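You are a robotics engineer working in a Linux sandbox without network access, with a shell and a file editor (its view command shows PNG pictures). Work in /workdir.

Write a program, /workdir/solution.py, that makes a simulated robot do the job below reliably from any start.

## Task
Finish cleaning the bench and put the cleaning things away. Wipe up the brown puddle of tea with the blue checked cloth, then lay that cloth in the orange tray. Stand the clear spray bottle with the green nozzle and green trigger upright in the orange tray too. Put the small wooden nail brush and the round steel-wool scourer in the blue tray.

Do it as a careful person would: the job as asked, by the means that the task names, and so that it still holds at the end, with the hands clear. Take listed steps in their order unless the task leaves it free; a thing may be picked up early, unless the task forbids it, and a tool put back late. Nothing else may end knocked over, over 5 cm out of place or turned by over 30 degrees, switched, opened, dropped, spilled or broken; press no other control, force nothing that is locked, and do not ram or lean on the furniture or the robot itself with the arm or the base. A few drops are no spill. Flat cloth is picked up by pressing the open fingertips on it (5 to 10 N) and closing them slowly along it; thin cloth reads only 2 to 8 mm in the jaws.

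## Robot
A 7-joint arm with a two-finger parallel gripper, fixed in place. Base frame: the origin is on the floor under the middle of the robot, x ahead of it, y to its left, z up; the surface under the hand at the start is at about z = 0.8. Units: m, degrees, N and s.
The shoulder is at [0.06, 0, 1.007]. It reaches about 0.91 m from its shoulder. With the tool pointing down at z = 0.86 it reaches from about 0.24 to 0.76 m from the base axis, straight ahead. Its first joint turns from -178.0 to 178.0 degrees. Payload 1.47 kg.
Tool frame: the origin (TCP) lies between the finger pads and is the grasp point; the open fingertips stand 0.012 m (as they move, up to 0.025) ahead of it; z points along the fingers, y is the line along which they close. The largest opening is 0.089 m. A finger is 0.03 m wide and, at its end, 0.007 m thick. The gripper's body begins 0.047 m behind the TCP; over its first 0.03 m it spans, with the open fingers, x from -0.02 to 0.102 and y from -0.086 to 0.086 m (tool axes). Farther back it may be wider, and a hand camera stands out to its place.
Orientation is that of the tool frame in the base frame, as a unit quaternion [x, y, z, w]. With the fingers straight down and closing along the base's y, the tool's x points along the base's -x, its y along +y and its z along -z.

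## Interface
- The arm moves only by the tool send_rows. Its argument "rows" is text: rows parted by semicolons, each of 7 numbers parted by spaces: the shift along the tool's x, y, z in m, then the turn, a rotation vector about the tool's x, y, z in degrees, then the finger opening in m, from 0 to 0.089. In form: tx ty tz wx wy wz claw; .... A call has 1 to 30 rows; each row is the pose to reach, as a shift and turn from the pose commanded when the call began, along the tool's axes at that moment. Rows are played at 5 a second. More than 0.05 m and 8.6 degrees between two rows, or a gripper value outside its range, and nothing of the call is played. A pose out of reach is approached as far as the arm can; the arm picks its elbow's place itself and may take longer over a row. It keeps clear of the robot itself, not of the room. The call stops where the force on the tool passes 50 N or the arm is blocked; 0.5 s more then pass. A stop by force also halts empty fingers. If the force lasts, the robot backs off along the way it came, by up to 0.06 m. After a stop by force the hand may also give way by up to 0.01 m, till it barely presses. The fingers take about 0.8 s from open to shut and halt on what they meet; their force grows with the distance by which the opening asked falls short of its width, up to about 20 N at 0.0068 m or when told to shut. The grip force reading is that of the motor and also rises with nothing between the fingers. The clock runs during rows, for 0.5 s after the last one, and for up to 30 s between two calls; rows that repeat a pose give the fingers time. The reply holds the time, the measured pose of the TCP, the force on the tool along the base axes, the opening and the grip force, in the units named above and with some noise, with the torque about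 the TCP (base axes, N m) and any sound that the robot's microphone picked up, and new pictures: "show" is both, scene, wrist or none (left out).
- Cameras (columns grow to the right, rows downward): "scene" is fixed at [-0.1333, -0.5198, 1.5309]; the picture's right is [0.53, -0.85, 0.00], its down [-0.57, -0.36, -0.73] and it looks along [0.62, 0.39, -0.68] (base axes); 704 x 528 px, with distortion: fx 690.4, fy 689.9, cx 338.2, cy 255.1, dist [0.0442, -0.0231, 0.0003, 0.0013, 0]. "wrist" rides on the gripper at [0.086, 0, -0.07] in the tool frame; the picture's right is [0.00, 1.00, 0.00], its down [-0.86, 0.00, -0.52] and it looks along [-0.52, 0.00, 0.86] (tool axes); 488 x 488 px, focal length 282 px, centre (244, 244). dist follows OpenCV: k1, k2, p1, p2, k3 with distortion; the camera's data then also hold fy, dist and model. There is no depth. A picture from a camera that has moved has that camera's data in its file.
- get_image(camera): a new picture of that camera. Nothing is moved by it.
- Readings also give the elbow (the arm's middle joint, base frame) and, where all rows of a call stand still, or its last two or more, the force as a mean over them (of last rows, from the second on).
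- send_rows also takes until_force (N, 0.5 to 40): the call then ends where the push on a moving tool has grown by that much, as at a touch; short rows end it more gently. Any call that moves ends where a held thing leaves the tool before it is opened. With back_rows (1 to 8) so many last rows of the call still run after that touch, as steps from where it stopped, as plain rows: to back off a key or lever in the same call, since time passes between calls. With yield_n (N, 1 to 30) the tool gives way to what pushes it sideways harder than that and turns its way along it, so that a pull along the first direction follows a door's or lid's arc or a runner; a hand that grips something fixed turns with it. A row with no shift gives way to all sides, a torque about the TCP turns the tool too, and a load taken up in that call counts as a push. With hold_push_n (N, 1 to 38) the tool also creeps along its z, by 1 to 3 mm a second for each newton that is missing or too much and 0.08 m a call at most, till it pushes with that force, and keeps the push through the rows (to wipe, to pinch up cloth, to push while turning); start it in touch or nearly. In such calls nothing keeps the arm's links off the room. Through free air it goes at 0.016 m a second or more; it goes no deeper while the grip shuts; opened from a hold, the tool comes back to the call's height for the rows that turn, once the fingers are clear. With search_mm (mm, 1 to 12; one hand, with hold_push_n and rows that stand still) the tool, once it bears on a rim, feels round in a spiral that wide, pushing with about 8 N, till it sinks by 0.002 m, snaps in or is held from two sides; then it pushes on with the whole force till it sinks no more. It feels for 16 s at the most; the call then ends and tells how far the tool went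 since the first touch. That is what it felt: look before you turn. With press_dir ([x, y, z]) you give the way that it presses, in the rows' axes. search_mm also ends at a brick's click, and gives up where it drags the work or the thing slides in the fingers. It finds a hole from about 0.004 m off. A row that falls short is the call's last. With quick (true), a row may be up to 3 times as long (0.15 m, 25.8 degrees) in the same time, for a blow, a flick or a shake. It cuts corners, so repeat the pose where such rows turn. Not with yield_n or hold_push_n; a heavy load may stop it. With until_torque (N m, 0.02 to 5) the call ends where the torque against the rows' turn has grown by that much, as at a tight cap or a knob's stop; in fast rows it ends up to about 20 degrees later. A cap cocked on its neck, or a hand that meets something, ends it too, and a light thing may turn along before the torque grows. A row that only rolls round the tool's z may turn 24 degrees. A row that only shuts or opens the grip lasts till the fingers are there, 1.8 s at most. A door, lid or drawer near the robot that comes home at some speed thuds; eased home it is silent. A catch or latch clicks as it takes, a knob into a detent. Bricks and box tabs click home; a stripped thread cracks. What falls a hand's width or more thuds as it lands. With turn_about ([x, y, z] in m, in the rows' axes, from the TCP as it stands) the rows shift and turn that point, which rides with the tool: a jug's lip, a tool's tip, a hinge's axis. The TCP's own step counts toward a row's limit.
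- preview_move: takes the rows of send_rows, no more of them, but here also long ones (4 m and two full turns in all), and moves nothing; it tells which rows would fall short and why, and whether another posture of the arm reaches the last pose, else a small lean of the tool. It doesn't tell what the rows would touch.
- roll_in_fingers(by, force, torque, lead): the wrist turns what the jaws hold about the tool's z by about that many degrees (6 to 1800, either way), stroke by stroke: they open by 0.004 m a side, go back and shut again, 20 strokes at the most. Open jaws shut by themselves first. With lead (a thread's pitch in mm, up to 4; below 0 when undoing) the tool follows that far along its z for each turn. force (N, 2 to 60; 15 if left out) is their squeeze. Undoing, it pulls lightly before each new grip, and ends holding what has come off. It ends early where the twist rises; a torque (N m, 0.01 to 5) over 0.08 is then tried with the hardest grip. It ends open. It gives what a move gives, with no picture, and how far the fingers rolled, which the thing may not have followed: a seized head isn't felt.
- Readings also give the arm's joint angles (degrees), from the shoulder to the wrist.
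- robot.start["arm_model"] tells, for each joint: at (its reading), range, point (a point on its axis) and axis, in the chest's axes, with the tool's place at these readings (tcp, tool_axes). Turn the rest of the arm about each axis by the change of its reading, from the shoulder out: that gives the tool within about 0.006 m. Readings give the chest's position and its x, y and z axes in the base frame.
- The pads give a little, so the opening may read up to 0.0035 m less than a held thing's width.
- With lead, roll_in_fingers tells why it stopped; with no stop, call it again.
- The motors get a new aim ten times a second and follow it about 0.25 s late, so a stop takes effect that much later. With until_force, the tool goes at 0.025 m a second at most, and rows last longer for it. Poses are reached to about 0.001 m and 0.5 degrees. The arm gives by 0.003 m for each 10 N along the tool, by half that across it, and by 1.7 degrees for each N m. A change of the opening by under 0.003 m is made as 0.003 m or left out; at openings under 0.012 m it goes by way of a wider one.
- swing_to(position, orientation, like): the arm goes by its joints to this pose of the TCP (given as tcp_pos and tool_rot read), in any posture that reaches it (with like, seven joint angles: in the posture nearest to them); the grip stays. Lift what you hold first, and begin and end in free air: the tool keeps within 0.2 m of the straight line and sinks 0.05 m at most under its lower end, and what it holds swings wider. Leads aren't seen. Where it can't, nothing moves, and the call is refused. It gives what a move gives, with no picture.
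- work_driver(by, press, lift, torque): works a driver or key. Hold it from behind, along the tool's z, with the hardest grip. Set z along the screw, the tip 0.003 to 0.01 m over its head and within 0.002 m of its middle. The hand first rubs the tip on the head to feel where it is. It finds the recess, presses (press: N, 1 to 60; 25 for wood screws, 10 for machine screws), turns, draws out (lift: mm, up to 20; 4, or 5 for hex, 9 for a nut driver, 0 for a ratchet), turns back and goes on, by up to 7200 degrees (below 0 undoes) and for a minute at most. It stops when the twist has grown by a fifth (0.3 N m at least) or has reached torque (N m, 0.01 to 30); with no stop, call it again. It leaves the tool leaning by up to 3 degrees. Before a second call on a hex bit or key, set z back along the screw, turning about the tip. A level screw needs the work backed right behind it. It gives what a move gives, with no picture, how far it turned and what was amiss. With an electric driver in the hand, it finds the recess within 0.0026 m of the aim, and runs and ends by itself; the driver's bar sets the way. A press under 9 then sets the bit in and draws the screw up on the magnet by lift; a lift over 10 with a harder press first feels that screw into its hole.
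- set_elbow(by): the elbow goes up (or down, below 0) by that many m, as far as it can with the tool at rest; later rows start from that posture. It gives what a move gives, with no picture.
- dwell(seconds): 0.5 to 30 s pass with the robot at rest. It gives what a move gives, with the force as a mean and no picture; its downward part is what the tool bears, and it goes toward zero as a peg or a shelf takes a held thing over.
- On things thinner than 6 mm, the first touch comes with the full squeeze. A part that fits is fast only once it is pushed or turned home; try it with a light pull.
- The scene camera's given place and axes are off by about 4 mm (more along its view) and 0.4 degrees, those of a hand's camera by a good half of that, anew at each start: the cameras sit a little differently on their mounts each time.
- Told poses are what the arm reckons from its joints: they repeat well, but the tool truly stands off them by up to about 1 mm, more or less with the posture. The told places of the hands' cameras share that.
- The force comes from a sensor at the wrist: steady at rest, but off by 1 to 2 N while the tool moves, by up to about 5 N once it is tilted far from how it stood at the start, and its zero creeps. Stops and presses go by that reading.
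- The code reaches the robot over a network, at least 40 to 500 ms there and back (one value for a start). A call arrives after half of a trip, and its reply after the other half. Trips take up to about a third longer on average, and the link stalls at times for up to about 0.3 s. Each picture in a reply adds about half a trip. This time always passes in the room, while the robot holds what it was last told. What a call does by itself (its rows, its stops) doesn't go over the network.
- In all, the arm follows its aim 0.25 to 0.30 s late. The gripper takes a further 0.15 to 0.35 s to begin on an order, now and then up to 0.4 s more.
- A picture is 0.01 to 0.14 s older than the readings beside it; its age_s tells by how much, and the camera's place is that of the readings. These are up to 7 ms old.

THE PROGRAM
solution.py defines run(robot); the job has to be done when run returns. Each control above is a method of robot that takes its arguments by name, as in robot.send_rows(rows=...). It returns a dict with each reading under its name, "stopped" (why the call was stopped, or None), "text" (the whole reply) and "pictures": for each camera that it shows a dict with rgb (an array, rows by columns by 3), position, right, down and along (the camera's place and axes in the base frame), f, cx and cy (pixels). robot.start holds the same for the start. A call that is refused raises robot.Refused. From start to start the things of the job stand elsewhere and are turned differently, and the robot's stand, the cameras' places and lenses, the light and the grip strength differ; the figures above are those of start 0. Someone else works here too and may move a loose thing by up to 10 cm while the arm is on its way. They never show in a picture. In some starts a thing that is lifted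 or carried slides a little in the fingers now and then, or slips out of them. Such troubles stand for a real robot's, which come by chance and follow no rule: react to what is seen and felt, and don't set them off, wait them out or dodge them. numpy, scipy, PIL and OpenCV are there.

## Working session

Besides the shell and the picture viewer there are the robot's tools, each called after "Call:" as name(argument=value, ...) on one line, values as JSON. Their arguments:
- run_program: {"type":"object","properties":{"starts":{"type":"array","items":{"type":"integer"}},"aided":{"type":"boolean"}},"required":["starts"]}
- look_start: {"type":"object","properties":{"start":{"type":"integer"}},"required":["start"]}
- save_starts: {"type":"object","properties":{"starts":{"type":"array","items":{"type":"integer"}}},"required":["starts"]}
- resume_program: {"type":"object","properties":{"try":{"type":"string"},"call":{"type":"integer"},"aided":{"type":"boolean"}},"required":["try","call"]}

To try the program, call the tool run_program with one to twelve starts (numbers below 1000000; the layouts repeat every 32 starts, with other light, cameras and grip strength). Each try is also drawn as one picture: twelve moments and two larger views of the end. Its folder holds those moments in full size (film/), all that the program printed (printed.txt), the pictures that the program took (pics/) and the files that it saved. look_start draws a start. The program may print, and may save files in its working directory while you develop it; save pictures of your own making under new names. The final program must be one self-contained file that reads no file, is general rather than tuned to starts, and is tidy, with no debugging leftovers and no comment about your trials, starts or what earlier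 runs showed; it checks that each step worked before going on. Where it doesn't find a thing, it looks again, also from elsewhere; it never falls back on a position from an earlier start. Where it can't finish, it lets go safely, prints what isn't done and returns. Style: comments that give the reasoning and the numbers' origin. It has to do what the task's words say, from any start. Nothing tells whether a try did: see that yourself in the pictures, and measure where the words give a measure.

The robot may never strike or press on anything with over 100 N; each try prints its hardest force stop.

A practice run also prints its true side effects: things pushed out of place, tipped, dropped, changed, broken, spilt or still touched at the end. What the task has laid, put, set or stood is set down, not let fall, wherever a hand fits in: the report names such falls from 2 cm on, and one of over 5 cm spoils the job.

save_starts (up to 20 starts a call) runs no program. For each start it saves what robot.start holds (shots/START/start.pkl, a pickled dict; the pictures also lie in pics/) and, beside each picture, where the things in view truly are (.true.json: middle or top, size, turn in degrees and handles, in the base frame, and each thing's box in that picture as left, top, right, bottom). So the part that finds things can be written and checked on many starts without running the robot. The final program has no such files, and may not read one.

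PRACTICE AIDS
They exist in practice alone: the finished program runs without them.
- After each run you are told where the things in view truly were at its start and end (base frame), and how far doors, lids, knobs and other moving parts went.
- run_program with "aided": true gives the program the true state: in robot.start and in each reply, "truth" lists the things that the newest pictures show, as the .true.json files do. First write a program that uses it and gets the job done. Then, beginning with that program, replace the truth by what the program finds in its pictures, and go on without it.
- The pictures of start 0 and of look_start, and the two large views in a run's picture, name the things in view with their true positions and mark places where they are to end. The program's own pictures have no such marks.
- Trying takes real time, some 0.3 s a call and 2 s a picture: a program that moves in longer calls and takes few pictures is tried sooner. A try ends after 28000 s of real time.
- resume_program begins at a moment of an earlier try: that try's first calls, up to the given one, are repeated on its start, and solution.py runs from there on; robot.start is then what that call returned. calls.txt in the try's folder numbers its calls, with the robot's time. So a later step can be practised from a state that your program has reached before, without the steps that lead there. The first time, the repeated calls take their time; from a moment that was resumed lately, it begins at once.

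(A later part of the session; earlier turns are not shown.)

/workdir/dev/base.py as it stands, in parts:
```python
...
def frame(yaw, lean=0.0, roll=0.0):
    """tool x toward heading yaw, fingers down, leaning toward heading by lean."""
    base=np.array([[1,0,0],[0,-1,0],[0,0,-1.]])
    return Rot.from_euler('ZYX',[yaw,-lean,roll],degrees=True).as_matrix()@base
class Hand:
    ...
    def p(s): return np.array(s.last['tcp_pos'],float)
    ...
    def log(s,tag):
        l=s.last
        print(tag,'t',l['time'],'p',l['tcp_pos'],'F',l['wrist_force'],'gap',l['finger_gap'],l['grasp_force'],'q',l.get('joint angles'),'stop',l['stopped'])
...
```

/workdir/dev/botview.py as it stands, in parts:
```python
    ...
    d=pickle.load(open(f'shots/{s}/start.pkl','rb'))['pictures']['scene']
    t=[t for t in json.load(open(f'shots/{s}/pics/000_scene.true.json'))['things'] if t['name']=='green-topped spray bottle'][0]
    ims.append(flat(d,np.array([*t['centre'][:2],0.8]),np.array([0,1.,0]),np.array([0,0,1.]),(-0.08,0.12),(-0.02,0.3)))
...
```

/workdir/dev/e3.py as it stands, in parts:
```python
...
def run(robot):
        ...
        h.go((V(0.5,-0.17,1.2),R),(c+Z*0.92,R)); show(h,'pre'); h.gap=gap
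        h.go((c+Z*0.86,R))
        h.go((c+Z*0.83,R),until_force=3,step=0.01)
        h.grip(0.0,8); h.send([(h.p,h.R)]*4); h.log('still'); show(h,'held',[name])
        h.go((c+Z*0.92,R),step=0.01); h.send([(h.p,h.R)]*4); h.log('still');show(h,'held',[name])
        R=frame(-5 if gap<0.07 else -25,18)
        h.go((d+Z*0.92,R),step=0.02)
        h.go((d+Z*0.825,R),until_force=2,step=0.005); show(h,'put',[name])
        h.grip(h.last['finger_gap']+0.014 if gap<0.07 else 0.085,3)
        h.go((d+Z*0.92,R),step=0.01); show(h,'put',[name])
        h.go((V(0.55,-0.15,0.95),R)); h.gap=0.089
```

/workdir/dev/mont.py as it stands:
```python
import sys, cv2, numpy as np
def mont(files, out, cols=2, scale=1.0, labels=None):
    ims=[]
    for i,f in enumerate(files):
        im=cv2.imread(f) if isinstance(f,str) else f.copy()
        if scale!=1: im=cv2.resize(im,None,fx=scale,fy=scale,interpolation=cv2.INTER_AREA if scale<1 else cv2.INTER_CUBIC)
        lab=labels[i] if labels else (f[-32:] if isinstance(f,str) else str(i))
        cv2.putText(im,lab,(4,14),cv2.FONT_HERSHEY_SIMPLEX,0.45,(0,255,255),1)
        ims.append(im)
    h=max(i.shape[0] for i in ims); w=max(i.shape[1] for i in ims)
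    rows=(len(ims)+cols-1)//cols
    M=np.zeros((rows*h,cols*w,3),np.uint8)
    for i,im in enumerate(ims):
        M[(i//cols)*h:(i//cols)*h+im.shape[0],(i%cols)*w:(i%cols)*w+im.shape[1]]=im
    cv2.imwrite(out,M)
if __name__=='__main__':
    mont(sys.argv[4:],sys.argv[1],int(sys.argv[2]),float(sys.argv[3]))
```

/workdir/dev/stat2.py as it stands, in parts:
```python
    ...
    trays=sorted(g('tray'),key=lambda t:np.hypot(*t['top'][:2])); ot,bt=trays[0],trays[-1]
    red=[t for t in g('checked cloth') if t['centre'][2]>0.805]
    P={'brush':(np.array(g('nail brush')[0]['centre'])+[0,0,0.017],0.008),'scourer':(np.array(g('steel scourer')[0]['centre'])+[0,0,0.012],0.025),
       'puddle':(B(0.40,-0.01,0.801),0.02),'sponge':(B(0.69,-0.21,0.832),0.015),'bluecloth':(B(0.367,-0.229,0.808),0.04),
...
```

View /workdir/view/m1.png

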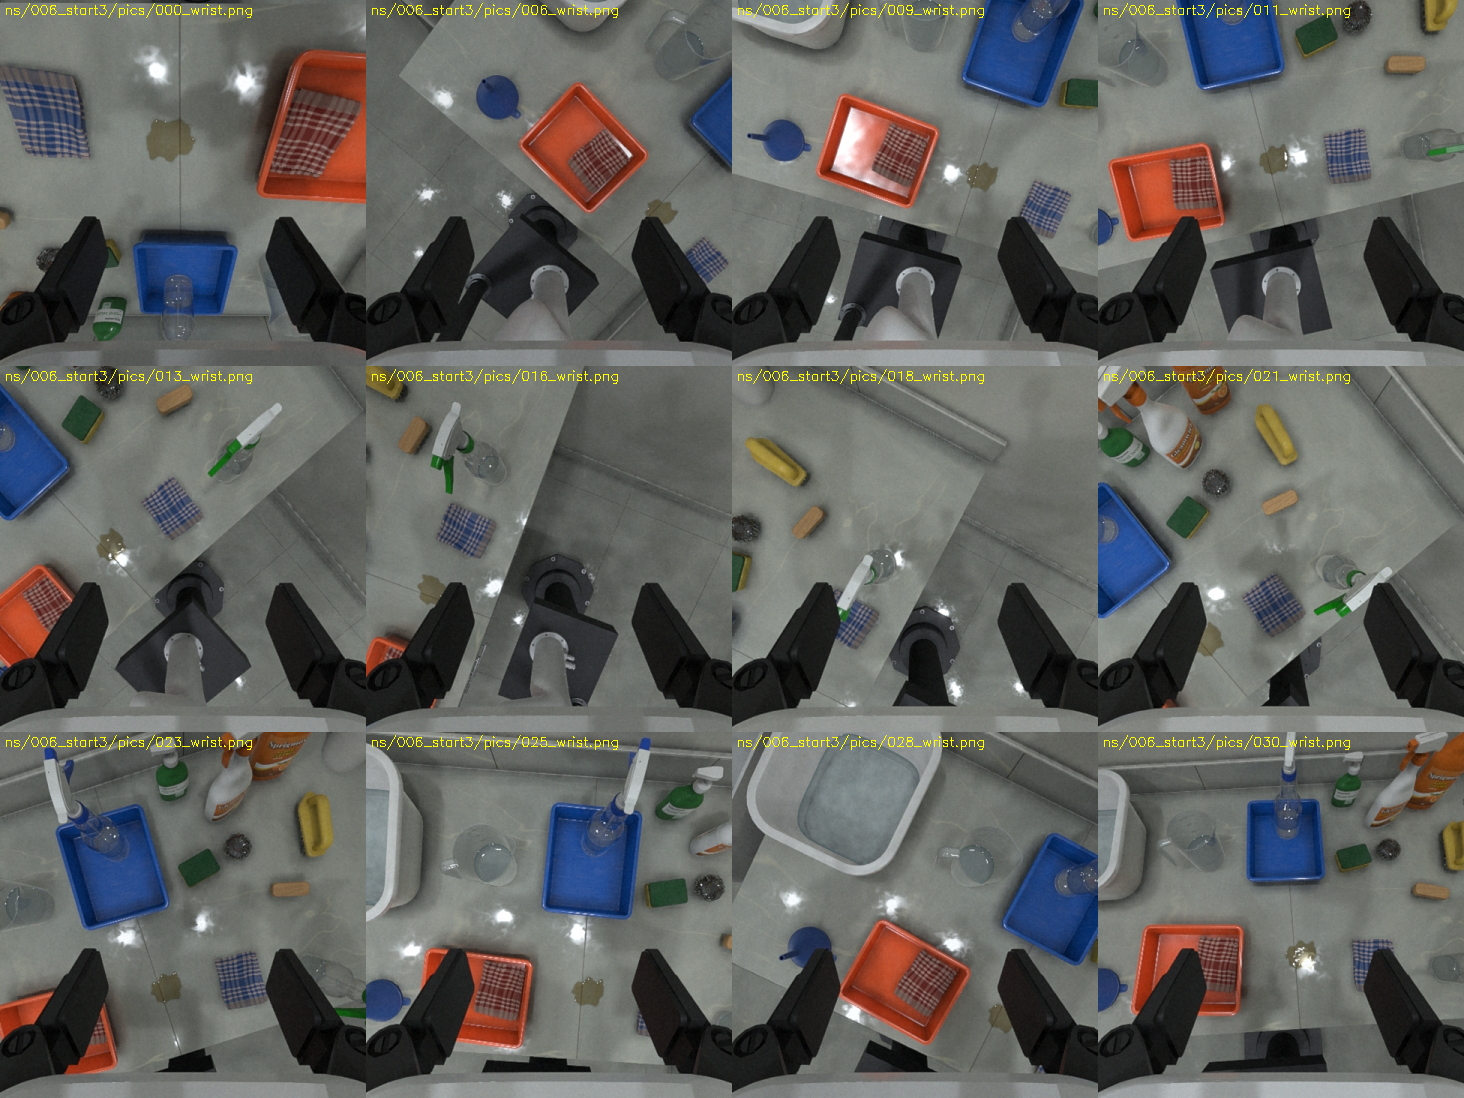

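```bash
cd /workdir; head -c 1500 runs/006_start3/calls.txt; echo; head -c 2500 runs/006_start3/printed.txt; cat > dev/kin.py <<'E'
import numpy as np, pickle, re, math
from scipy.spatial.transform import Rotation as Rot
class Arm:
    def __init__(s,start):
        m=start['arm_model']; A=np.array(start['chest axes'],float)
        s.points=np.array(m['point'])@A+start['chest position']
        s.axes=np.array(m['axis'])@A; s.axes/=np.linalg.norm(s.axes,axis=1)[:,None]
        s.at=np.radians(m['at']); s.tcp=np.array(start['tcp_pos'],float); s.tool=Rot.from_quat(start['tool_rot']).as_matrix()
    def fk(s,q):
        n=len(q); R=np.tile(np.eye(3),(n,1,1)); t=np.zeros((n,3)); P=[];A=[]
        for i in range(7):
            P.append(R@s.points[i]+t); A.append(R@s.axes[i])
            R=R@Rot.from_rotvec(np.outer(q[:,i]-s.at[i],s.axes[i])).as_matrix()
            t=P[-1]-R@s.points[i]
        return np.stack(P,1),np.stack(A,1),R@s.tcp+t,R@s.tool
    def step(s,q,p,Rg,lam=1e-4,W=np.ones(7)):
        P,A,t,R=s.fk(q)
        J=np.concatenate([np.cross(A,t[:,None]-P),A],2)
        e=np.concatenate([p-t,Rot.from_matrix(Rg@R.transpose(0,2,1)).as_rotvec()],1)
        JW=J*W[None,:,None]
        return q+(JW@np.linalg.solve(J.transpose(0,2,1)@JW+lam*np.eye(6),e[...,None]))[...,0]
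E
cat > dev/t1.py <<'E'
import sys; sys.path.insert(0,'dev')
from kin import *
import glob
np.set_printoptions(precision=1,suppress=True,linewidth=200)
for st in (3,21,28):
    arm=Arm(pickle.load(open(f'shots/{st}/start.pkl','rb')))
    V=[pickle.load(open(f,'rb'))['reading'] for f in sorted(glob.glob(f'runs/006_start{st}/v*_sv.pkl'))]
    for a,b in zip(V,V[1:]):
        q=np.radians([a['joint angles']]); p0,p1=np.array(a['tcp_pos']),np.array(b['tcp_pos']); R0,R1=Rot.from_quat(a['tool_rot']),Rot.from_quat(b['tool_rot'])
        rv=(R0.inv()*R1).as_rotvec()
        for t in np.linspace(0,1,30)[1:]:
            for k in range(2): q=arm.step(q,(p0+(p1-p0)*t)[None],(R0*Rot.from_rotvec(rv*t)).as_matrix()[None])
        print(np.array(b['joint angles']),'err',np.degrees(q[0])-b['joint angles'])
E
python dev/t1.py
```

```text
1 1.4 s send_rows
2 6.0 s send_rows
3 7.2 s send_rows
4 9.8 s send_rows
5 9.9 s get_image
6 11.5 s send_rows
7 11.6 s get_image
8 13.2 s send_rows
9 13.3 s get_image
10 15.0 s send_rows
11 15.1 s get_image
12 16.9 s send_rows
13 16.9 s get_image
14 19.6 s send_rows
15 19.7 s get_image
16 22.3 s send_rows
17 22.4 s get_image
18 24.3 s send_rows
19 24.4 s get_image
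20 26.2 s send_rows
21 26.4 s get_image
22 28.2 s send_rows
23 28.3 s get_image
24 31.6 s send_rows
25 31.6 s get_image
26 31.8 s get_image
27 32.9 s swing_to

start t 0.0 p [0.4128, -0.0543, 1.0896] F [0.0, 0.0, 0.0] gap 0.0889 0.0 q [-92.1, -52.6, 49.9, 116.3, 38.2, 100.8, 132.3] stop None
go t 1.4 p [0.4128, -0.0539, 1.2204] F [0.1, 0.5, -0.5] gap 0.0889 0.1 q [-98.4, -39.4, 48.4, 88.2, 31.9, 116.3, 138.2] stop None
go t 7.2 p [0.4132, -0.0533, 1.2203] F [-0.3, 0.2, -0.4] gap 0.0889 0.0 q [-53.7, -20.3, 32.1, 90.7, 11.1, 106.1, -11.3] stop None
go t 9.8 p [0.3329, 0.236, 1.3] F [0.2, -0.1, -0.2] gap 0.0889 0.1 q [-18.0, -37.3, 27.3, 94.4, 29.4, 96.2, -23.9] stop None
go t 11.5 p [0.4073, 0.0975, 1.2993] F [-0.1, -0.3, 0.1] gap 0.0889 0.0 q [-28.2, -34.1, 21.7, 96.1, 21.9, 91.9, -18.1] stop None
go t 13.2 p [0.408, -0.0883, 1.3] F [-0.2, 0.0, 0.2] gap 0.0889 0.1 q [-40.1, -31.4, 13.4, 96.8, 12.5, 89.0, -10.4] stop None
go t 15.0 p [0.3273, -0.2406, 1.3002] F [0.3, -0.2, 0.0] gap 0.0889 0.1 q [-51.4, -29.9, 5.0, 97.0, 4.4, 87.8, -3.6] stop None
go t 16.9 p [0.1872, -0.3361, 1.3003] F [-0.1, -0.1, 0.2] gap 0.0889 0.0 q [-62.3, -29.7, -3.8, 96.7, -3.1, 88.0, 2.5] stop None
go t 19.6 p [0.3308, -0.5135, 1.27] F [0.0, -0.3, -0.2] gap 0.0889 0.0 q [-58.2, 4.5, -4.2, 72.7, 0.0, 73.1, 0.2] stop None
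go t 22.3 p [0.5026, -0.3746, 1.2692] F [0.1, 0.0, 0.0] gap 0.0889 0.1 q [-45.2, 3.8, 5.5, 74.0, -0.9, 72.1, 0.3] stop None
go t 24.3 p [0.6107, -0.1794, 1.2714] F [0.1, 0.3, 0.0] gap 0.0889 0.0 q [-32.2, 4.2, 15.1, 73.1, -1.3, 72.8, 0.7] stop None
go t 26.2 p [0.6376, 0.0387, 1.2702] F [0.1, 0.2, 0.1] gap 0.0889 0.0 q [-18.9, 4.4, 24.7, 73.4, -2.8, 72.8, 1.6] stop None
go t 28.2 p [0.5819, 0.2522, 1.2701] F [-0.1, 0.2, -0.1] gap 0.0889 0.1 q [-5.7, 4.9, 34.3, 73.2, -4.1, 72.8, 2.1] stop None
go t 31.6 p [0.421, -0.0265, 1.2981] F [0.1, 0.3, 0.0] gap 0.0889 0.1 q [-17.2, -46.1, 5.7, 119.3, 11.5, 62.3, -8.9] stop None
swing t 32.9 p [0.4211, -0.0264, 1.2979] F [-0.2, 0.0, -0.3] gap 0.0889 0.1 q [-3.8, -45.7, -0.6, 119.5, 0.6, 61.3, -0.5] stop None
[-28.2 -34.1  21.7  96.1  21.9  91.9 -18.1] err [-0.3  0.   0.1 -0.1  0.1  0.  -0.2]
[-40.1 -31.4  13.4  96.8  12.5  89.  -10.4] err [-0.4 -0.1  0.2  0.1  0.3 -0.1 -0.2]
[-51.4 -29.9   5.   97.    4.4  87.8  -3.6] err [ 0.1 -0.   0.1 -0.  -0.1 -0.   0.2]
[-62.3 -29.7  -3.8  96.7  -3.1  88.    2.5] err [ 0.2  0.  -0.1 -0.  -0.1  0.1  0.1]
[-58.2   4.5  -4.2  72.7   0.   73.1   0.2] err [-1.5  0.   1.8 -0.  -0.3 -0.   0.2]
[-45.2   3.8   5.5  74.   -0.9  72.1   0.3] err [-1.3 -0.1  1.4  0.1 -0.2 -0.2 -0. ]
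[-32.2   4.2  15.1  73.1  -1.3  72.8   0.7] err [-1.3  0.   1.5  0.  -0.3 -0.   0.2]
[-18.9   4.4  24.7  73.4  -2.8  72.8   1.6] err [-1.3  0.   1.5 -0.1 -0.3 -0.   0.2]
[-5.7  4.9 34.3 73.2 -4.1 72.8  2.1] err [-1.1  0.1  1.5 -0.  -0.4  0.   0.2]
[-17.2 -46.1   5.7 119.3  11.5  62.3  -8.9] err [ 0.5  0.  -0.2 -0.  -0.4 -0.1  0.2]
[104.  -32.3 -16.9  96.7 -15.5  89.6  12.8] err [-0.1 -0.   0.   0.   0.1  0.   0.1]
[ 91.4 -35.2 -24.1  95.2 -24.8  93.8  20.5] err [ 0.   0.  -0.1 -0.1 -0.   0.1  0. ]
[ 79.1 -40.2 -28.6  94.7 -34.   98.3  27.7] err [-0.2  0.2  0.  -0.1  0.1  0.  -0. ]
[ 65.7 -45.7 -30.3  94.2 -42.9 104.2  34.6] err [-0.1 -0.1  0.1  0.1  0.  -0.1  0.1]
[109.5 -29.4 -82.7  70.  -42.   83.4  20.7] err [ 0.4 -0.3  0.1 -0.3 -0.4  0.3  0.2]
[129.4 -26.6 -84.4  71.5 -38.8  80.9  19.5] err [-0.1 -0.6  0.8  0.1 -0.8  0.3  0.5]
[150.4 -25.2 -85.2  71.9 -36.5  79.9  18.4] err [ 0.   0.4 -0.5 -0.   0.5 -0.1 -0.2]
[172.  -23.6 -87.   72.1 -33.8  78.6  17.5] err [ 0.  -0.1  0.1  0.  -0.1  0.   0.2]
[175.6 -13.6 -89.6  76.  -19.2  73.7  10.5] err [  2.7  -8.4   7.   -1.  -12.2   3.8   6.3]
[116.  -57.3 -21.9 116.1 -49.7  81.9  37. ] err [-0.8  0.3  0.1  0.   0.7 -0.5 -0.4]
[ 38.3 -30.8 -10.3  97.2  -8.4  88.1   7.5] err [-0.5  0.1  0.2 -0.   0.4 -0.1 -0.3]
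[ 25.9 -32.6 -18.5  96.1 -17.7  90.6  14.5] err [ 0.3  0.  -0.1 -0.1 -0.1  0.   0.2]
[ 15.3 -36.7 -25.2  95.5 -27.1  94.3  22.4] err [-1.2  0.4  0.4 -0.   0.8 -0.3 -0.5]
[  3.2 -41.1 -29.4  94.4 -35.9  99.4  28.9] err [-0.   0.2 -0.1 -0.2  0.2 -0.  -0. ]
[ 56.  -16.4 -97.3  71.9 -23.4  76.2  12.4] err [-0.1 -0.2  0.5 -0.1 -0.3  0.1  0.2]
[ 76.6 -16.5 -96.2  72.6 -23.3  75.5  12.5] err [ 0.1 -0.1  0.1 -0.  -0.1  0.1  0.1]
[ 97.8 -16.4 -95.2  73.  -23.3  75.7  12. ] err [ 0.2  0.1 -0.2 -0.1  0.2 -0.   0.1]
[119.8 -16.3 -95.4  73.2 -23.4  75.1  12.3] err [ 0.1 -0.1  0.  -0.   0.  -0.1  0.2]
[143.5 -17.1 -96.3  71.9 -23.8  76.3  12.7] err [ 0.5 -0.3 -0.2 -0.3 -0.4  0.4  0.1]
[ 67.8 -58.1 -22.4 115.5 -52.1  84.2  38.5] err [-0.1  0.2 -0.  -0.1  0.1 -0.1 -0.1]
```

```bash
cd /workdir; cat > dev/t2.py <<'E'
import sys; sys.path.insert(0,'dev')
from kin import *
from mont import mont
import glob,cv2
def proj(d,P):
    X=(P-np.array(d['position']))@np.array([d['right'],d['down'],d['along']]).T
    x=X[:,:2]/X[:,2:]; r2=(x**2).sum(1,keepdims=True); k=d.get('dist',[0]*5)
    x=x*(1+k[0]*r2+k[1]*r2**2)
    return x*d['f']+[d['cx'],d['cy']],X[:,2]
ims=[]
fs=[(0,f) for f in sorted(glob.glob('runs/005_start0/v*.pkl'))+sorted(glob.glob('runs/004_start0/v*.pkl'))]
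out=[]
for st,f in fs:
    d=pickle.load(open(f,'rb'))
    if d['cam']!='scene': continue
    out.append((st,f,d))
print([(i,o[1][-22:]) for i,o in enumerate(out)])
for i in map(int,sys.argv[1:]):
    st,f,d=out[i]
    arm=Arm(pickle.load(open(f'shots/{st}/start.pkl','rb')))
    P,A,t,R=[a[0] for a in arm.fk(np.radians([d['reading']['joint angles']]))]
    im=d['rgb'][...,::-1].copy()
    S=[(P[4]-A[4]*s,0.045,(0,255,0)) for s in (0,0.1,0.2,0.3)]+[(P[4]+A[5]*0.06,0.04,(0,0,255)),(P[4]-A[5]*0.06,0.04,(255,0,0)),(P[3],0.06,(255,255,0))]+[(t-R[:,2]*s,0.038,(0,255,255)) for s in (0.15,0.2,0.25)]
    for c,r,col in S:
        u,z=proj(d,c[None]); cv2.circle(im,tuple(np.round(u[0]).astype(int)),int(r*d['f']/z[0]),col,1,cv2.LINE_AA)
    ims.append(im)
mont(ims,'view/m1.png',2,1.0)
E
python dev/t2.py 0 8 11 14
```

```text
[(0, '05_start0/v000_lay.pkl'), (1, '05_start0/v002_lay.pkl'), (2, '5_start0/v004_laid.pkl'), (3, '05_start0/v006_bot.pkl'), (4, '05_start0/v008_bot.pkl'), (5, '05_start0/v010_bot.pkl'), (6, '05_start0/v012_bot.pkl'), (7, '05_start0/v014_bot.pkl'), (8, '05_start0/v016_pre.pkl'), (9, '5_start0/v018_held.pkl'), (10, '5_start0/v020_held.pkl'), (11, '05_start0/v022_put.pkl'), (12, '05_start0/v024_put.pkl'), (13, '05_start0/v026_pre.pkl'), (14, '5_start0/v028_held.pkl'), (15, '5_start0/v030_held.pkl'), (16, '05_start0/v032_put.pkl'), (17, '05_start0/v034_put.pkl'), (18, '_start0/v001_press.pkl'), (19, 'start0/v003_closed.pkl'), (20, '4_start0/v005_lift.pkl'), (21, '4_start0/v007_over.pkl'), (22, '4_start0/v009_down.pkl'), (23, '4_start0/v011_wipe.pkl'), (24, '_start0/v013_after.pkl')]
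```

View /workdir/view/m1.png

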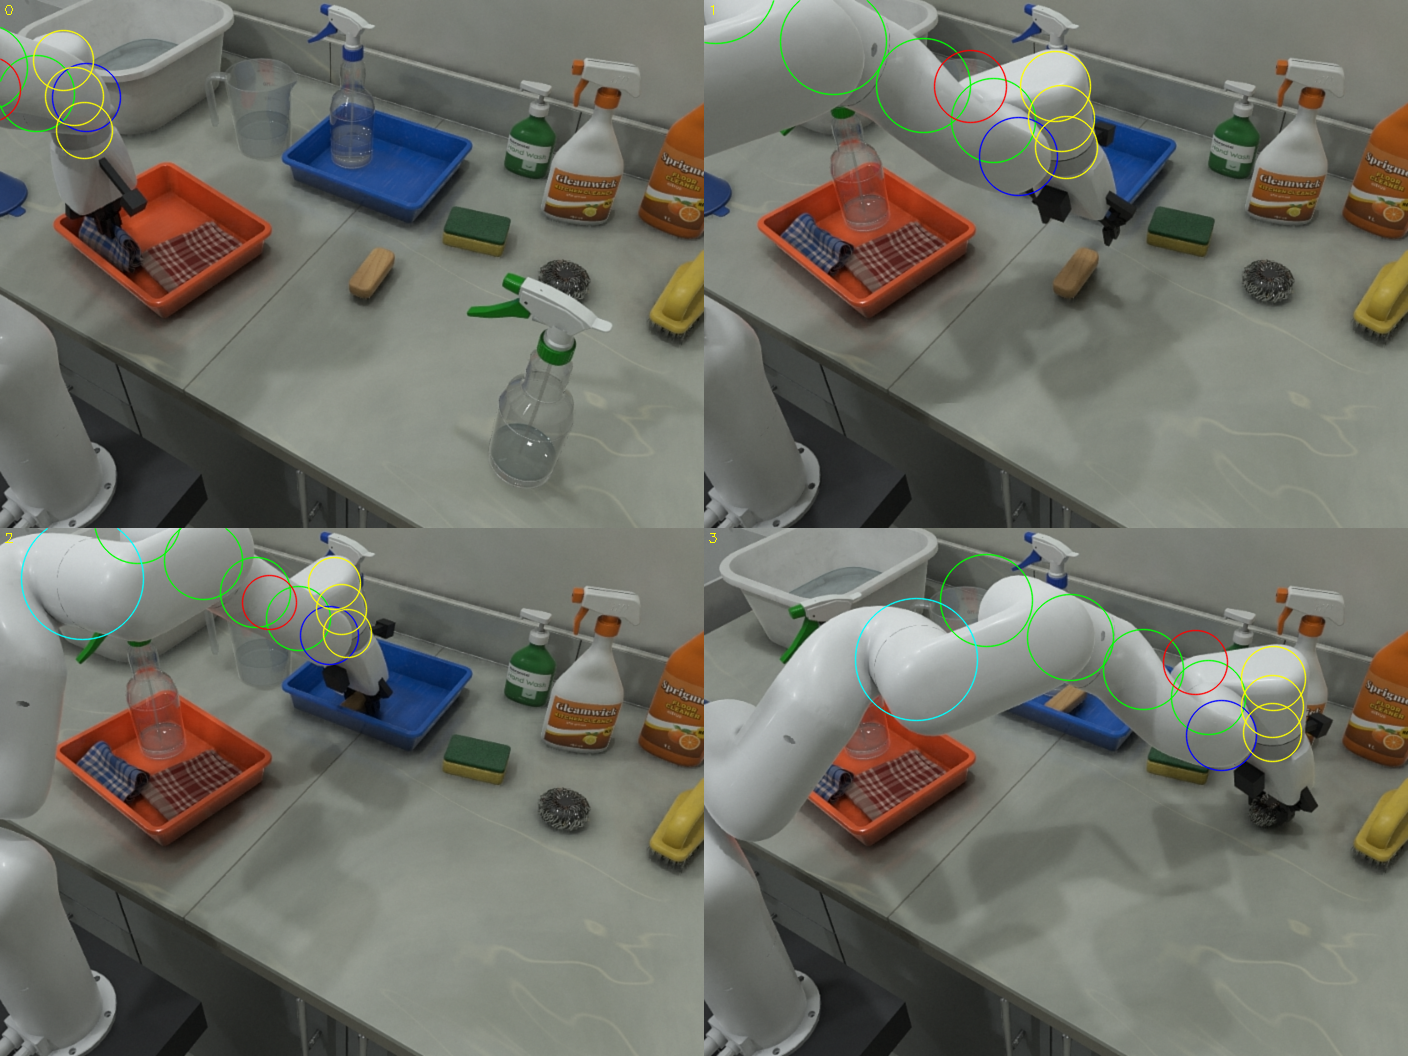

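```bash
cd /workdir; cat > dev/t3.py <<'E'
import sys; sys.path.insert(0,'dev')
import pickle,glob,cv2,numpy as np,json
from mont import mont
np.set_printoptions(precision=2,suppress=True,linewidth=200)
o=[]
for s in range(40):
    st=pickle.load(open(f'shots/{s}/start.pkl','rb')); c=st['pictures']['scene']
    e=np.array(c['position']);a=np.array(c['along']); p=e+a*(0.8-e[2])/a[2]
    o.append((round(np.degrees(np.arctan2(p[1],p[0]-.06))),round(np.degrees(np.arctan2(st['tcp_pos'][1],st['tcp_pos'][0]-.06))), 'dist' in st['pictures']['wrist'], round(st['pictures']['wrist']['f'])))
print(o)
def feats(rgb):
    x=np.log(cv2.GaussianBlur(rgb.astype(np.float32),(0,0),0.8)+8); r=x[...,0]-x[...,1]; b=x[...,2]-x[...,1]; l=x[...,1]
    g=(np.hypot(r,b)<0.25)&(l>np.log(60)); g[290:]=0
    return np.dstack([r-np.median(r[g]),b-np.median(b[g]),l-np.median(l[g])])
def proj(d,P):
    X=(P-np.array(d['position']))@np.array([d['right'],d['down'],d['along']]).T
    return X[:,:2]/X[:,2:]*d['f']+[d['cx'],d['cy']]
S={}
for f in sorted(glob.glob('runs/006_start*/v*_sv.pkl')):
    d=pickle.load(open(f,'rb')); F=feats(d['rgb'])
    def add(k,P):
        u=np.round(proj(d,np.array(P,float))).astype(int); ok=(u[:,0]>=0)&(u[:,0]<488)&(u[:,1]>=0)&(u[:,1]<285)
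        S.setdefault(k,[]).extend(F[u[ok,1],u[ok,0]])
    for t in d['truth']:
        if t['name']=='tray':
            y=np.radians(t['yaw']);U=np.array([np.cos(y),np.sin(y),0]);W=np.array([-np.sin(y),np.cos(y),0]);c=np.array(t['top'])
            k='orange' if np.hypot(*c[:2])<0.65 else 'blue'
            add(k+' rim',[c+U*a+W*b*0.107+[0,0,0.049] for a in np.linspace(-.1,.1,7) for b in(-1,1)])
            add(k+' floor',[c-U*a+W*b for a in (0.05,0.08) for b in(-.05,0,.05)])
            if k=='orange': add('red cloth',[c+U*a+W*b for a in np.linspace(0.02,.09,8) for b in np.linspace(-.04,.04,8)])
        if t['name']=='blue-topped spray bottle':
            y=np.radians(t['yaw']+180);U=np.array([np.cos(y),np.sin(y),0]);c=np.array([*t['centre'][:2],0.804])
            add('bnozzle',[c+U*0.056+[0,0,0.264]]);add('btrig',[c+U*0.075+[0,0,0.213]]);add('bhead',[c+U*s+[0,0,0.262] for s in(0,0.02)])
        if t['name']=='funnel': add('funnel',[t['centre']])
        if t['name']=='kitchen cleaner': add('kc',[np.array(t['centre'])+[0,0,z] for z in (0,0.03,0.06)])
for k,v in S.items():
    v=np.array(v); print(k,len(v),*[np.percentile(v[:,i],[3,25,50,75,97]) for i in range(3)])
E
python dev/t3.py
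```

```text
[(-12, -15, False, 282), (-14, 26, False, 282), (-27, -30, False, 282), (-10, -9, False, 282), (-13, 25, False, 282), (-16, -17, False, 282), (-9, -36, False, 282), (-25, -54, False, 282), (-14, 22, False, 282), (-30, -68, False, 282), (-30, -6, False, 282), (-11, -61, False, 282), (-21, -5, False, 282), (-2, -25, False, 282), (-20, -13, False, 282), (-19, -28, False, 282), (-17, -1, False, 282), (-5, -36, False, 282), (-2, -32, False, 282), (-5, -28, False, 282), (-11, -5, False, 282), (20, 26, False, 282), (-9, -15, False, 282), (-22, 2, False, 282), (-20, -3, False, 282), (-15, -6, False, 282), (-6, 12, False, 282), (-21, -16, False, 282), (-37, 4, False, 282), (-22, -51, False, 282), (-16, -20, False, 282), (-18, -39, False, 282), (-26, -20, False, 282), (-23, -31, False, 282), (-20, -58, False, 282), (-25, -41, False, 282), (-28, -4, False, 282), (-15, -62, False, 282), (-27, -27, False, 282), (-19, -15, False, 282)]
orange rim 435 [0.38 0.55 0.63 0.71 0.85] [-0.4  -0.26 -0.2  -0.13 -0.05] [-0.42 -0.26 -0.18 -0.1   0.1 ]
orange floor 205 [0.18 0.71 0.81 0.84 0.88] [-0.47 -0.41 -0.37 -0.24  0.03] [-0.49 -0.4  -0.33 -0.22  0.45]
red cloth 2027 [0.27 0.37 0.46 0.57 0.77] [-0.07 -0.04 -0.03 -0.02 -0.  ] [-1.05 -0.74 -0.53 -0.36 -0.09]
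blue rim 1092 [-0.69 -0.55 -0.46 -0.32 -0.09] [0.22 0.49 0.57 0.61 0.69] [-0.65 -0.48 -0.4  -0.3   0.03]
blue floor 558 [-0.68 -0.56 -0.33 -0.1   0.  ] [0.12 0.29 0.53 0.64 0.67] [-0.67 -0.55 -0.49 -0.37 -0.17]
bnozzle 15 [-0.56 -0.54 -0.5  -0.39 -0.16] [0.49 0.72 0.78 0.79 0.82] [-0.69 -0.57 -0.56 -0.45 -0.02]
btrig 15 [-0.54 -0.48 -0.32 -0.24 -0.15] [0.49 0.59 0.65 0.77 0.8 ] [-0.75 -0.67 -0.62 -0.59 -0.43]
bhead 34 [-0.01 -0.01 -0.   -0.    0.  ] [0.03 0.04 0.04 0.05 0.06] [0.18 0.42 0.47 0.5  0.56]
kc 12 [0.   0.01 0.01 0.03 0.46] [-0.5   0.03  0.04  0.04  0.05] [-0.43  0.05  0.18  0.22  0.35]
```

```bash
mkdir -p /workdir/src; cd /workdir; cat > src/a_head.py <<'E'
"""Wipe up the tea, then put the cloth, the spray bottle, the nail brush and the scourer in their trays.

Everything is found with the wrist camera, which is the better calibrated of the two and can be
taken to wherever it sees well.  The file has four parts: seeing (colour maps, and outlines of known
size fitted to them), the room (what the arm must keep clear of), moving (a model of the arm that
tries out poses and paths before they are sent) and the job itself.
Lengths are in m, forces in N and angles in degrees, all in the base frame unless said otherwise.
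"""
import math
from dataclasses import dataclass

import cv2
import numpy as np
from scipy import ndimage
from scipy.spatial.transform import Rotation

UP = np.array([0.0, 0.0, 1.0])
SHOULDER = np.array([0.06, 0.0])     # from the robot's data
BENCH = 0.8                          # from the robot's data; every set-down is ended by touch
OPEN = 0.089                         # largest opening of the jaws

# The things' measured sizes.
TRAY_OUTER = np.array([0.135, 0.113])      # half length and half width, at the rim
TRAY_INNER = np.array([0.115, 0.093])      # the same at the floor
TRAY_FLOOR = BENCH + 0.004
TRAY_RIM = BENCH + 0.053
BRUSH_SIZE = np.array([0.095, 0.036, 0.034])
SCOURER_RADIUS, SCOURER_HEIGHT = 0.037, 0.035
BOTTLE_RADIUS = 0.04


class GiveUp(Exception):
    """A step that could not be done, with the reason."""


@dataclass
class Thing:
    """Where something stands: its middle, its turn, and how well the pictures bear that out."""
    xy: np.ndarray
    yaw: float = 0.0
    score: float = 1.0

    def place(self, local, z=0.0):
        """Points given in the thing's own axes, in the base frame."""
        return np.asarray(local) @ spin(self.yaw).T + [*self.xy, z]

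    def local(self, points):
        """The x and y of base-frame points in the thing's own axes."""
        return (np.asarray(points)[..., :2] - self.xy) @ spin(self.yaw)[:2, :2]


def spin(yaw):
    """Rotation matrices about the vertical."""
    return Rotation.from_rotvec(np.multiply.outer(yaw, UP), degrees=True).as_matrix()


def ramp(x, low, high):
    """A soft threshold: 0 below low, 1 above high."""
    return np.clip((x - low) / (high - low), 0.0, 1.0)


def norm(v):
    return np.linalg.norm(v, axis=-1)


def wrap(angle, period=360.0):
    return (angle + period / 2) % period - period / 2


def azimuth(xy):
    """The direction of a place as seen from the shoulder."""
    offset = np.asarray(xy)[..., :2] - SHOULDER
    return np.degrees(np.arctan2(offset[..., 1], offset[..., 0]))


def radius(xy):
    return norm(np.asarray(xy)[..., :2] - SHOULDER)


def polar(direction, distance, z):
    return np.array([*SHOULDER, z]) + distance * spin(direction)[:, 0]


def box_distance(xy, half):
    """Signed distance from a rectangle round the origin: below zero inside."""
    beyond = np.abs(xy) - half
    return norm(np.maximum(beyond, 0.0)) + np.minimum(beyond.max(-1), 0.0)


def grid(centre, half, step, z=0.0):
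    """A level square of points, indexed [x, y]."""
    ticks = np.arange(-round(half / step), round(half / step) + 1) * step
    x, y = np.meshgrid(centre[0] + ticks, centre[1] + ticks, indexing="ij")
    return np.stack([x, y, np.full_like(x, z)], -1).astype(np.float32)


def fingertip(gap):
    """How far the fingertips stand ahead of the TCP: the fingers swing forward as they close."""
    return float(np.interp(gap, [0.0, 0.03, 0.055, 0.075, OPEN], [0.025, 0.025, 0.022, 0.017, 0.012]))

E
cat > src/b_see.py <<'E'

# ---------------------------------------------------------------------------------------- seeing

class View:
    """One wrist picture, as maps (0 to 1) of how much each pixel looks like each material."""

    def __init__(self, picture, tcp, tool, gap):
        self.eye = np.array(picture["position"], np.float32)
        self.axes = np.array([picture["right"], picture["down"], picture["along"]], np.float32)
        self.focal = np.array([picture["f"], picture.get("fy", picture["f"])], np.float32)
        self.centre = np.array([picture["cx"], picture["cy"]], np.float32)
        self.radial = picture.get("dist", (0.0, 0.0))[:2]
        rgb = np.asarray(picture["rgb"], np.float32)
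        self.hidden = self._hand_mask(rgb.shape[:2], tcp, tool, gap)
        self.maps = self._materials(rgb)
        for image in self.maps.values():
            image[self.hidden] = np.nan

    def project(self, points):
        """Pixel places of points; those behind the camera come out far off the picture."""
        seen = (np.asarray(points, np.float32) - self.eye) @ self.axes.T
        flat = np.clip(seen[..., :2] / np.maximum(seen[..., 2:], 1e-3), -2.0, 2.0)
        flat[seen[..., 2] < 1e-3] = 2.0
        square = (flat ** 2).sum(-1, keepdims=True)
        flat *= 1 + self.radial[0] * square + self.radial[1] * square ** 2
        return flat * self.focal + self.centre

    def sample(self, image, points):
        """A map's values at points (a 2-D array of them); NaN where the picture does not show them."""
        return cv2.remap(image, self.project(points), None, cv2.INTER_LINEAR,
                         borderMode=cv2.BORDER_CONSTANT, borderValue=math.nan)

    def _hand_mask(self, shape, tcp, tool, gap):
        """The pixels that the hand's own fingers and body cover, with room for the mount's error."""
        mask = np.zeros(shape, np.uint8)
        tip = fingertip(gap)
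        for side in (-1, 1):
            inner = gap / 2 - 0.003
            finger = [(x, side * (inner + y), tip + z) for x in (-0.018, 0.018)
                      for y, z in ((0, 0.003), (0.012, 0.003), (0.021, -0.01), (0.023, -0.056), (0, -0.056))]
            link = [(x, side * y, z) for x in (-0.013, 0.013)
                    for y, z in ((inner, tip - 0.036), (inner + 0.024, tip - 0.036),
                                 (0.053 + 0.4 * gap, -0.037 - 0.2 * gap), (0.03, -0.065))]
            for part in (finger, link):
                pixels = self.project(np.array(part) @ tool.T + tcp)
                cv2.fillConvexPoly(mask, cv2.convexHull(pixels.astype(np.int32)), 1)
        body_edge = self.project(tool @ [0.0, 0.0, -0.058] + tcp)[1]
        mask[int(body_edge):] = 1
        return mask > 0

    def _materials(self, rgb):
        """Colours are taken as log ratios to the grey bench in the same picture.

        That cancels exposure and colour cast.  Each threshold lies between the values measured on
        the material (red, blue, light; given beside it) and those of its nearest look-alike.
        """
        log = np.log(cv2.GaussianBlur(rgb, (0, 0), 0.8) + 8)
        red, blue, light = log[..., 0] - log[..., 1], log[..., 2] - log[..., 1], log[..., 1]
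        grey = (np.hypot(red, blue) < 0.25) & (light > math.log(60)) & ~self.hidden
        if grey.sum() < 2000:
            grey = ~self.hidden
        red, blue, light = (channel - np.median(channel[grey]) for channel in (red, blue, light))
        chroma = np.hypot(red, blue)
        neutral = 1 - ramp(chroma, 0.12, 0.22)
        speckle = cv2.GaussianBlur(np.abs(light - cv2.GaussianBlur(light, (0, 0), 2.5)), (0, 0), 3)
        maps = {
            # orange tray: 0.6 to 0.8, -0.2 to -0.4, any; red cloth: 0.45, -0.03, -0.5
            "orange": ramp(red, 0.28, 0.45) * ramp(-blue, 0.06, 0.14) * (1 - ramp(-blue, 0.6, 0.8)),
            # blue plastic: -0.5, 0.6 to 0.8, -0.5
            "blue": ramp(blue, 0.25, 0.5),
            # blue checks: -0.06, 0.15 to 0.45, -0.4
            "checks": ramp(blue, 0.07, 0.15) * (1 - ramp(blue, 0.48, 0.58)) * (1 - ramp(-red, 0.3, 0.42)),
            # tea: 0.07, -0.19, -0.26
            "tea": (ramp(-blue, 0.07, 0.12) * (1 - ramp(-blue, 0.33, 0.42)) * ramp(red, -0.05, 0.0)
                    * (1 - ramp(red, 0.13, 0.18)) * ramp(-light, 0.0, 0.1)),
            # wood: 0.22, -0.28, 0; the big yellow brush: 0.15, -0.65
            "wood": (ramp(red, 0.1, 0.16) * (1 - ramp(red, 0.33, 0.42))
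                     * ramp(-blue, 0.12, 0.19) * (1 - ramp(-blue, 0.42, 0.52))),
            # steel wool: 0, 0, -0.6, and speckled, which shadows are not
            "steel": (cv2.GaussianBlur(neutral, (0, 0), 1.5) * ramp(speckle, 0.03, 0.06)
                      * ramp(-cv2.GaussianBlur(light, (0, 0), 2), 0.15, 0.35)),
            # trigger and nozzle: -0.85 to -1.2 in both; the sponge's top: -0.5, -0.3
            "green": ramp(-red, 0.3, 0.65) * ramp(-blue, 0.3, 0.65),
            # spray heads: 0, 0.05, 0.35 to 0.5
            "white": neutral * ramp(light, 0.15, 0.3),
            # anything that is neither bench nor a shadow on it
            "other": np.maximum(ramp(chroma, 0.12, 0.2), ramp(light, 0.16, 0.26)),
        }
        maps["tea"][light > 0.25] = np.nan       # a lamp's glare hides what is under it
        return {name: image.astype(np.float32) for name, image in maps.items()}


def fuse(views, material, points, unseen=0.0):
    """The mean of a material's map over all views that show each point."""
    samples = np.array([view.sample(view.maps[material], points) for view in views])
    count = np.isfinite(samples).sum(0)
    return np.where(count > 0, np.nansum(samples, 0) / np.maximum(count, 1), unseen).astype(np.float32)


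class Outline:
    """A thing's known shape: points that should show a material, and points beside them that should not.

    Each part is (material, weight, points on, points off), in the thing's own axes with z in the base
    frame.  The score is the weighted mean on less the mean off: 1 for a perfect fit, 0 for none.
    """

    def __init__(self, parts, period, least):
        self.period, self.least = period, least     # the turn that repeats the shape; the score to pass
        self.parts = [(material, np.array([*on, *off], float),
                       weight * np.array([1 / len(on)] * len(on) + [-1 / len(off)] * len(off)))
                      for material, weight, on, off in parts]
        self.extent = max(norm(points[:, :2]).max() for _, points, _ in self.parts)

    def find(self, views, centre=SHOULDER, half=1.0, allowed=None):
        """The best fit within a square, or None where nothing fits well enough."""
        thing = self._refine(views, self._search(views, centre, half, allowed))
        return thing if thing.score >= self.least else None

    def _search(self, views, centre, half, allowed):
        """Try every place, 5 mm apart, and turns that move the farthest point by 12 mm."""
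        step = 0.005
        border = math.ceil(self.extent / step) + 1
        places = grid(centre, half, step)
        wide = grid(centre, (len(places) // 2 + border) * step, step)
        layers = {}
        for material, points, _ in self.parts:
            for z in set(points[:, 2]):
                layers[material, z] = fuse(views, material, wide + np.float32(z) * UP.astype(np.float32))
        barred = np.zeros(places.shape[:2], np.float32) if allowed is None else -9.0 * ~allowed(places)
        best = Thing(np.array(centre), 0.0, -math.inf)
        for yaw in np.arange(0.0, self.period, math.degrees(0.012 / self.extent)):
            score = barred.astype(np.float32)
            for material, points, weights in self.parts:
                shifts = np.round((points @ spin(yaw).T)[:, :2] / step).astype(int) + border
                for (i, j), z, weight in zip(shifts, points[:, 2], weights):
                    score += np.float32(weight) * layers[material, z][i:i + len(score), j:j + len(score)]
            peak = np.unravel_index(score.argmax(), score.shape)
            if score[peak] > best.score:
                best = Thing(places[peak][:2].astype(float), yaw, score[peak])
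        return best

    def _refine(self, views, thing):
        """Go to the weighted middle of the score's peak, which is flat where the points have slack."""
        pose = np.array([*thing.xy, thing.yaw])
        ticks = np.linspace(-1, 1, 9)
        offsets = np.stack(np.meshgrid(ticks, ticks, ticks), -1).reshape(-1, 3)
        for span in (0.008, 0.006, 0.005):
            poses = pose + offsets * [span, span, math.degrees(span / self.extent)]
            score = 0.0
            for material, points, weights in self.parts:
                placed = points @ spin(poses[:, 2]).transpose(0, 2, 1) + poses[:, None] * [1, 1, 0]
                score = score + fuse(views, material, placed) @ weights
            pose = np.average(poses, 0, np.exp((score - score.max()) / 0.02))
        return Thing(pose[:2], wrap(pose[2], self.period), float(score.max()))


def rectangle(half, z, count, short=0.0):
    """Points along the four sides of a rectangle, ending short of its corners."""
    along = np.linspace(-1, 1, count)
    return ([(t * (half[0] - short), side * half[1], z) for t in along for side in (-1, 1)]
            + [(side * half[0], t * (half[1] - short), z) for t in along for side in (-1, 1)])


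def circle(size, z, count):
    return [(size * math.cos(a), size * math.sin(a), z) for a in np.arange(count) * 2 * math.pi / count]


def tray_outline(material):
    """The rim's outer edge, which is the tray's outline from above because its walls slope in."""
    on = rectangle(TRAY_OUTER - 0.005, TRAY_RIM, 9, 0.02) + rectangle(TRAY_OUTER - 0.014, TRAY_RIM, 4, 0.02)
    return Outline([(material, 1.0, on, rectangle(TRAY_OUTER + 0.005, TRAY_RIM, 9, 0.03))], 180.0, 0.45)


def bottle_outline(material, foot, least):
    """A clear spray bottle is known by its top alone.  Its x runs from its axis toward the nozzle."""
    def beside(points, y):
        return [(x, side * y, z) for x, _, z in points for side in (-1, 1)]

    nozzle, head = foot + 0.264, foot + 0.262
    coloured = [(0.051, 0, nozzle), (0.059, 0, nozzle), (0.062, 0, foot + 0.222),
                (0.072, 0, foot + 0.215), (0.084, 0, foot + 0.207)]
    collar = [(0, side * 0.015, foot + 0.207) for side in (-1, 1)]
    white = [(x, y, head) for x in (-0.025, -0.01, 0.01, 0.025, 0.038) for y in (-0.004, 0.004)]
    not_coloured = beside(coloured[2:], 0.014) + beside(collar, 0.027) + [(0.104, 0, foot + 0.207), (0.03, 0, head)]
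    not_white = beside(white[::2], 0.019) + [(0.055, 0, nozzle), (-0.052, 0, head)]
    return Outline([(material, 0.6, coloured + collar, not_coloured), ("white", 0.4, white, not_white)],
                   360.0, least)


ORANGE_TRAY = tray_outline("orange")
BLUE_TRAY = tray_outline("blue")
GREEN_BOTTLE = bottle_outline("green", BENCH, 0.35)
BLUE_BOTTLE = bottle_outline("blue", TRAY_FLOOR, 0.2)      # blue before blue: a weaker contrast
# The brush's wooden back is its upper 0.02 m; the scourer is widest half way up.
BRUSH = Outline([("wood", 1.0, rectangle((0.041, 0.012), BENCH + 0.026, 5, 0.004) + [(0, 0, BENCH + 0.026)],
                  rectangle((0.055, 0.026), BENCH + 0.026, 5, 0.012))], 180.0, 0.4)
SCOURER = Outline([("steel", 1.0, circle(0.03, BENCH + 0.02, 16) + circle(0.016, BENCH + 0.02, 8),
                    circle(0.047, BENCH + 0.02, 16))], 1.0, 0.35)


def patches(views, material, z, centre, half, step, level, smallest):
    """The connected patches of a material on a level, as arrays of points, the largest first.

    Anything narrower than `smallest` is dropped: the edges of other colours blend into thin false lines.
    """
    points = grid(centre, half, step, z)
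    found = cv2.GaussianBlur(fuse(views, material, points), (0, 0), smallest / step / 4) > level
    width = round(smallest / step) | 1
    found = ndimage.binary_opening(found, cv2.getStructuringElement(cv2.MORPH_ELLIPSE, (width, width)))
    labels, count = ndimage.label(ndimage.binary_fill_holes(found))
    return sorted((points[labels == k + 1][:, :2].astype(float) for k in range(count)), key=len, reverse=True)
E
cat src/a_head.py src/b_see.py > dev/see.py
cat > dev/t4.py <<'E'
import sys; sys.path.insert(0,'dev')
from see import *
import pickle,glob,time
from mont import mont
np.set_printoptions(precision=1,suppress=True,linewidth=200)
def load(run):
    V=[];T={}
    for f in sorted(glob.glob(run+'/v*_sv.pkl')):
        d=pickle.load(open(f,'rb')); r=d['reading']
        V.append(View(d,np.array(r['tcp_pos']),Rotation.from_quat(r['tool_rot']).as_matrix(),r['finger_gap'])); V[-1].rgb=d['rgb']
        for t in d['truth']:
            k=t['name']
            if k=='tray': k='orange' if np.hypot(*t['top'][:2])<0.65 else 'blue'; t['centre']=t['top']
            if k=='checked cloth': k+=str(round(t['centre'][1],2))
            T[k]=t
    return V,T
if __name__=='__main__':
  for run in sorted(glob.glob('runs/006_start*')):
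    V,T=load(run); V=V[:10]; s=run[-7:]; t0=time.time()
    for name,o,dy in (('orange',ORANGE_TRAY,0),('blue',BLUE_TRAY,0),('green-topped spray bottle',GREEN_BOTTLE,180),('blue-topped spray bottle',BLUE_BOTTLE,180),('nail brush',BRUSH,0),('steel scourer',SCOURER,0)):
        t=T[name]
        if o is BLUE_BOTTLE: th=o.find(V,bt.xy,0.12,lambda p:box_distance(bt.local(p),TRAY_INNER)<-0.03)
        else: th=o.find(V)
        if name=='blue': bt=th
        s+=' | '+name[:6]+(' NONE' if th is None else ' %.2f %5.1f %5.1f %4.1f'%(th.score,*((th.xy-t['centre'][:2])*1000),wrap(th.yaw-t['yaw']-dy,o.period)))
    print(s,'%.1fs'%(time.time()-t0))
E
python dev/t4.py
```

```text
start11 | orange 0.82   5.5   0.4  0.4 | blue 0.87   4.1  -0.3  0.3 | green- 0.69   3.6   0.3  1.3 | blue-t 0.88   6.8   1.1 -0.7 | nail b 0.99   4.8  -0.6 -1.1 | steel  0.94   4.6  -3.9  0.5 2.0s
start12 | orange 0.75   4.4  -3.4  0.1 | blue 0.76  -3.4  -2.8 -0.2 | green- 0.81  -1.4  -1.3 -1.0 | blue-t 0.74  -1.4  -1.4  0.7 | nail b 0.99  -0.2  -1.8 -0.3 | steel  0.96  -2.2  -1.8 -0.4 2.0s
start14 | orange 0.70   4.3   0.8  0.4 | blue 0.78   0.0   1.3  0.3 | green- 0.76   3.0   1.3  0.7 | blue-t 0.88   3.1   1.5 -0.8 | nail b 0.98   2.6   0.8 -0.0 | steel  0.92   2.3  -0.6 -0.4 2.0s
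start15 | orange 0.82   2.4  -1.5 -0.1 | blue 0.88   0.6   1.7  0.5 | green- 0.81   3.8   0.8 -1.5 | blue-t 0.86   3.6   1.9 -1.4 | nail b 1.00   3.4   0.8  0.7 | steel  0.96   2.2   0.2  0.2 2.0s
_start2 | orange 0.86   0.2  -0.5 -0.5 | blue 0.86  -3.3   0.3 -0.1 | green- 0.75   0.0   3.6  0.0 | blue-t 0.75  -1.4   1.8  1.0 | nail b 1.00  -2.1   2.3  0.8 | steel  0.95  -3.1   0.6 -0.3 2.0s
start21 | orange 0.80   1.6   3.6  0.3 | blue 0.90   1.8   1.9  0.4 | green- 0.70   0.7   0.3 -0.8 | blue-t 0.53   0.0   0.1 -1.1 | nail b 0.99   0.8   0.9 -0.5 | steel  0.92   4.1  -1.7 -0.2 2.1s
start22 | orange 0.85   5.0   0.7  0.9 | blue 0.82   2.3   1.4  0.3 | green- 0.70   1.7  -2.9 -0.8 | blue-t 0.81   3.3   1.9  0.1 | nail b 1.00   4.9   0.8 -1.2 | steel  0.95   3.6   0.2 -0.2 2.0s
start24 | orange 0.76   3.1  -4.4  0.5 | blue 0.87   0.2  -2.5  0.2 | green- 0.77  -0.9  -2.4  0.4 | blue-t 0.81   2.7  -1.4  0.5 | nail b 1.00   0.6  -2.7 -0.3 | steel  0.91   0.3  -4.0  0.5 1.9s
start27 | orange 0.68   7.0  -1.6  0.0 | blue 0.81   2.5  -0.9 -0.3 | green- 0.70  -2.1  -3.3 -1.8 | blue-t 0.78   3.8  -0.8 -0.9 | nail b 0.97   2.4  -2.6  0.6 | steel  0.90   0.2  -2.0 -0.1 1.9s
start28 | orange 0.71   2.1  -0.2  0.3 | blue 0.85  -4.0   3.4  0.4 | green- 0.70   0.3   2.3 -0.9 | blue-t 0.61   1.2   3.5  1.1 | nail b 1.00   0.2   3.4 -0.6 | steel  0.91  -0.2   4.9 -0.3 1.9sTraceback (most recent call last):
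  File "/workdir/dev/t4.py", line 21, in <module>
    t=T[name]
      ~^^^^^^
KeyError: 'blue-topped spray bottle'
```

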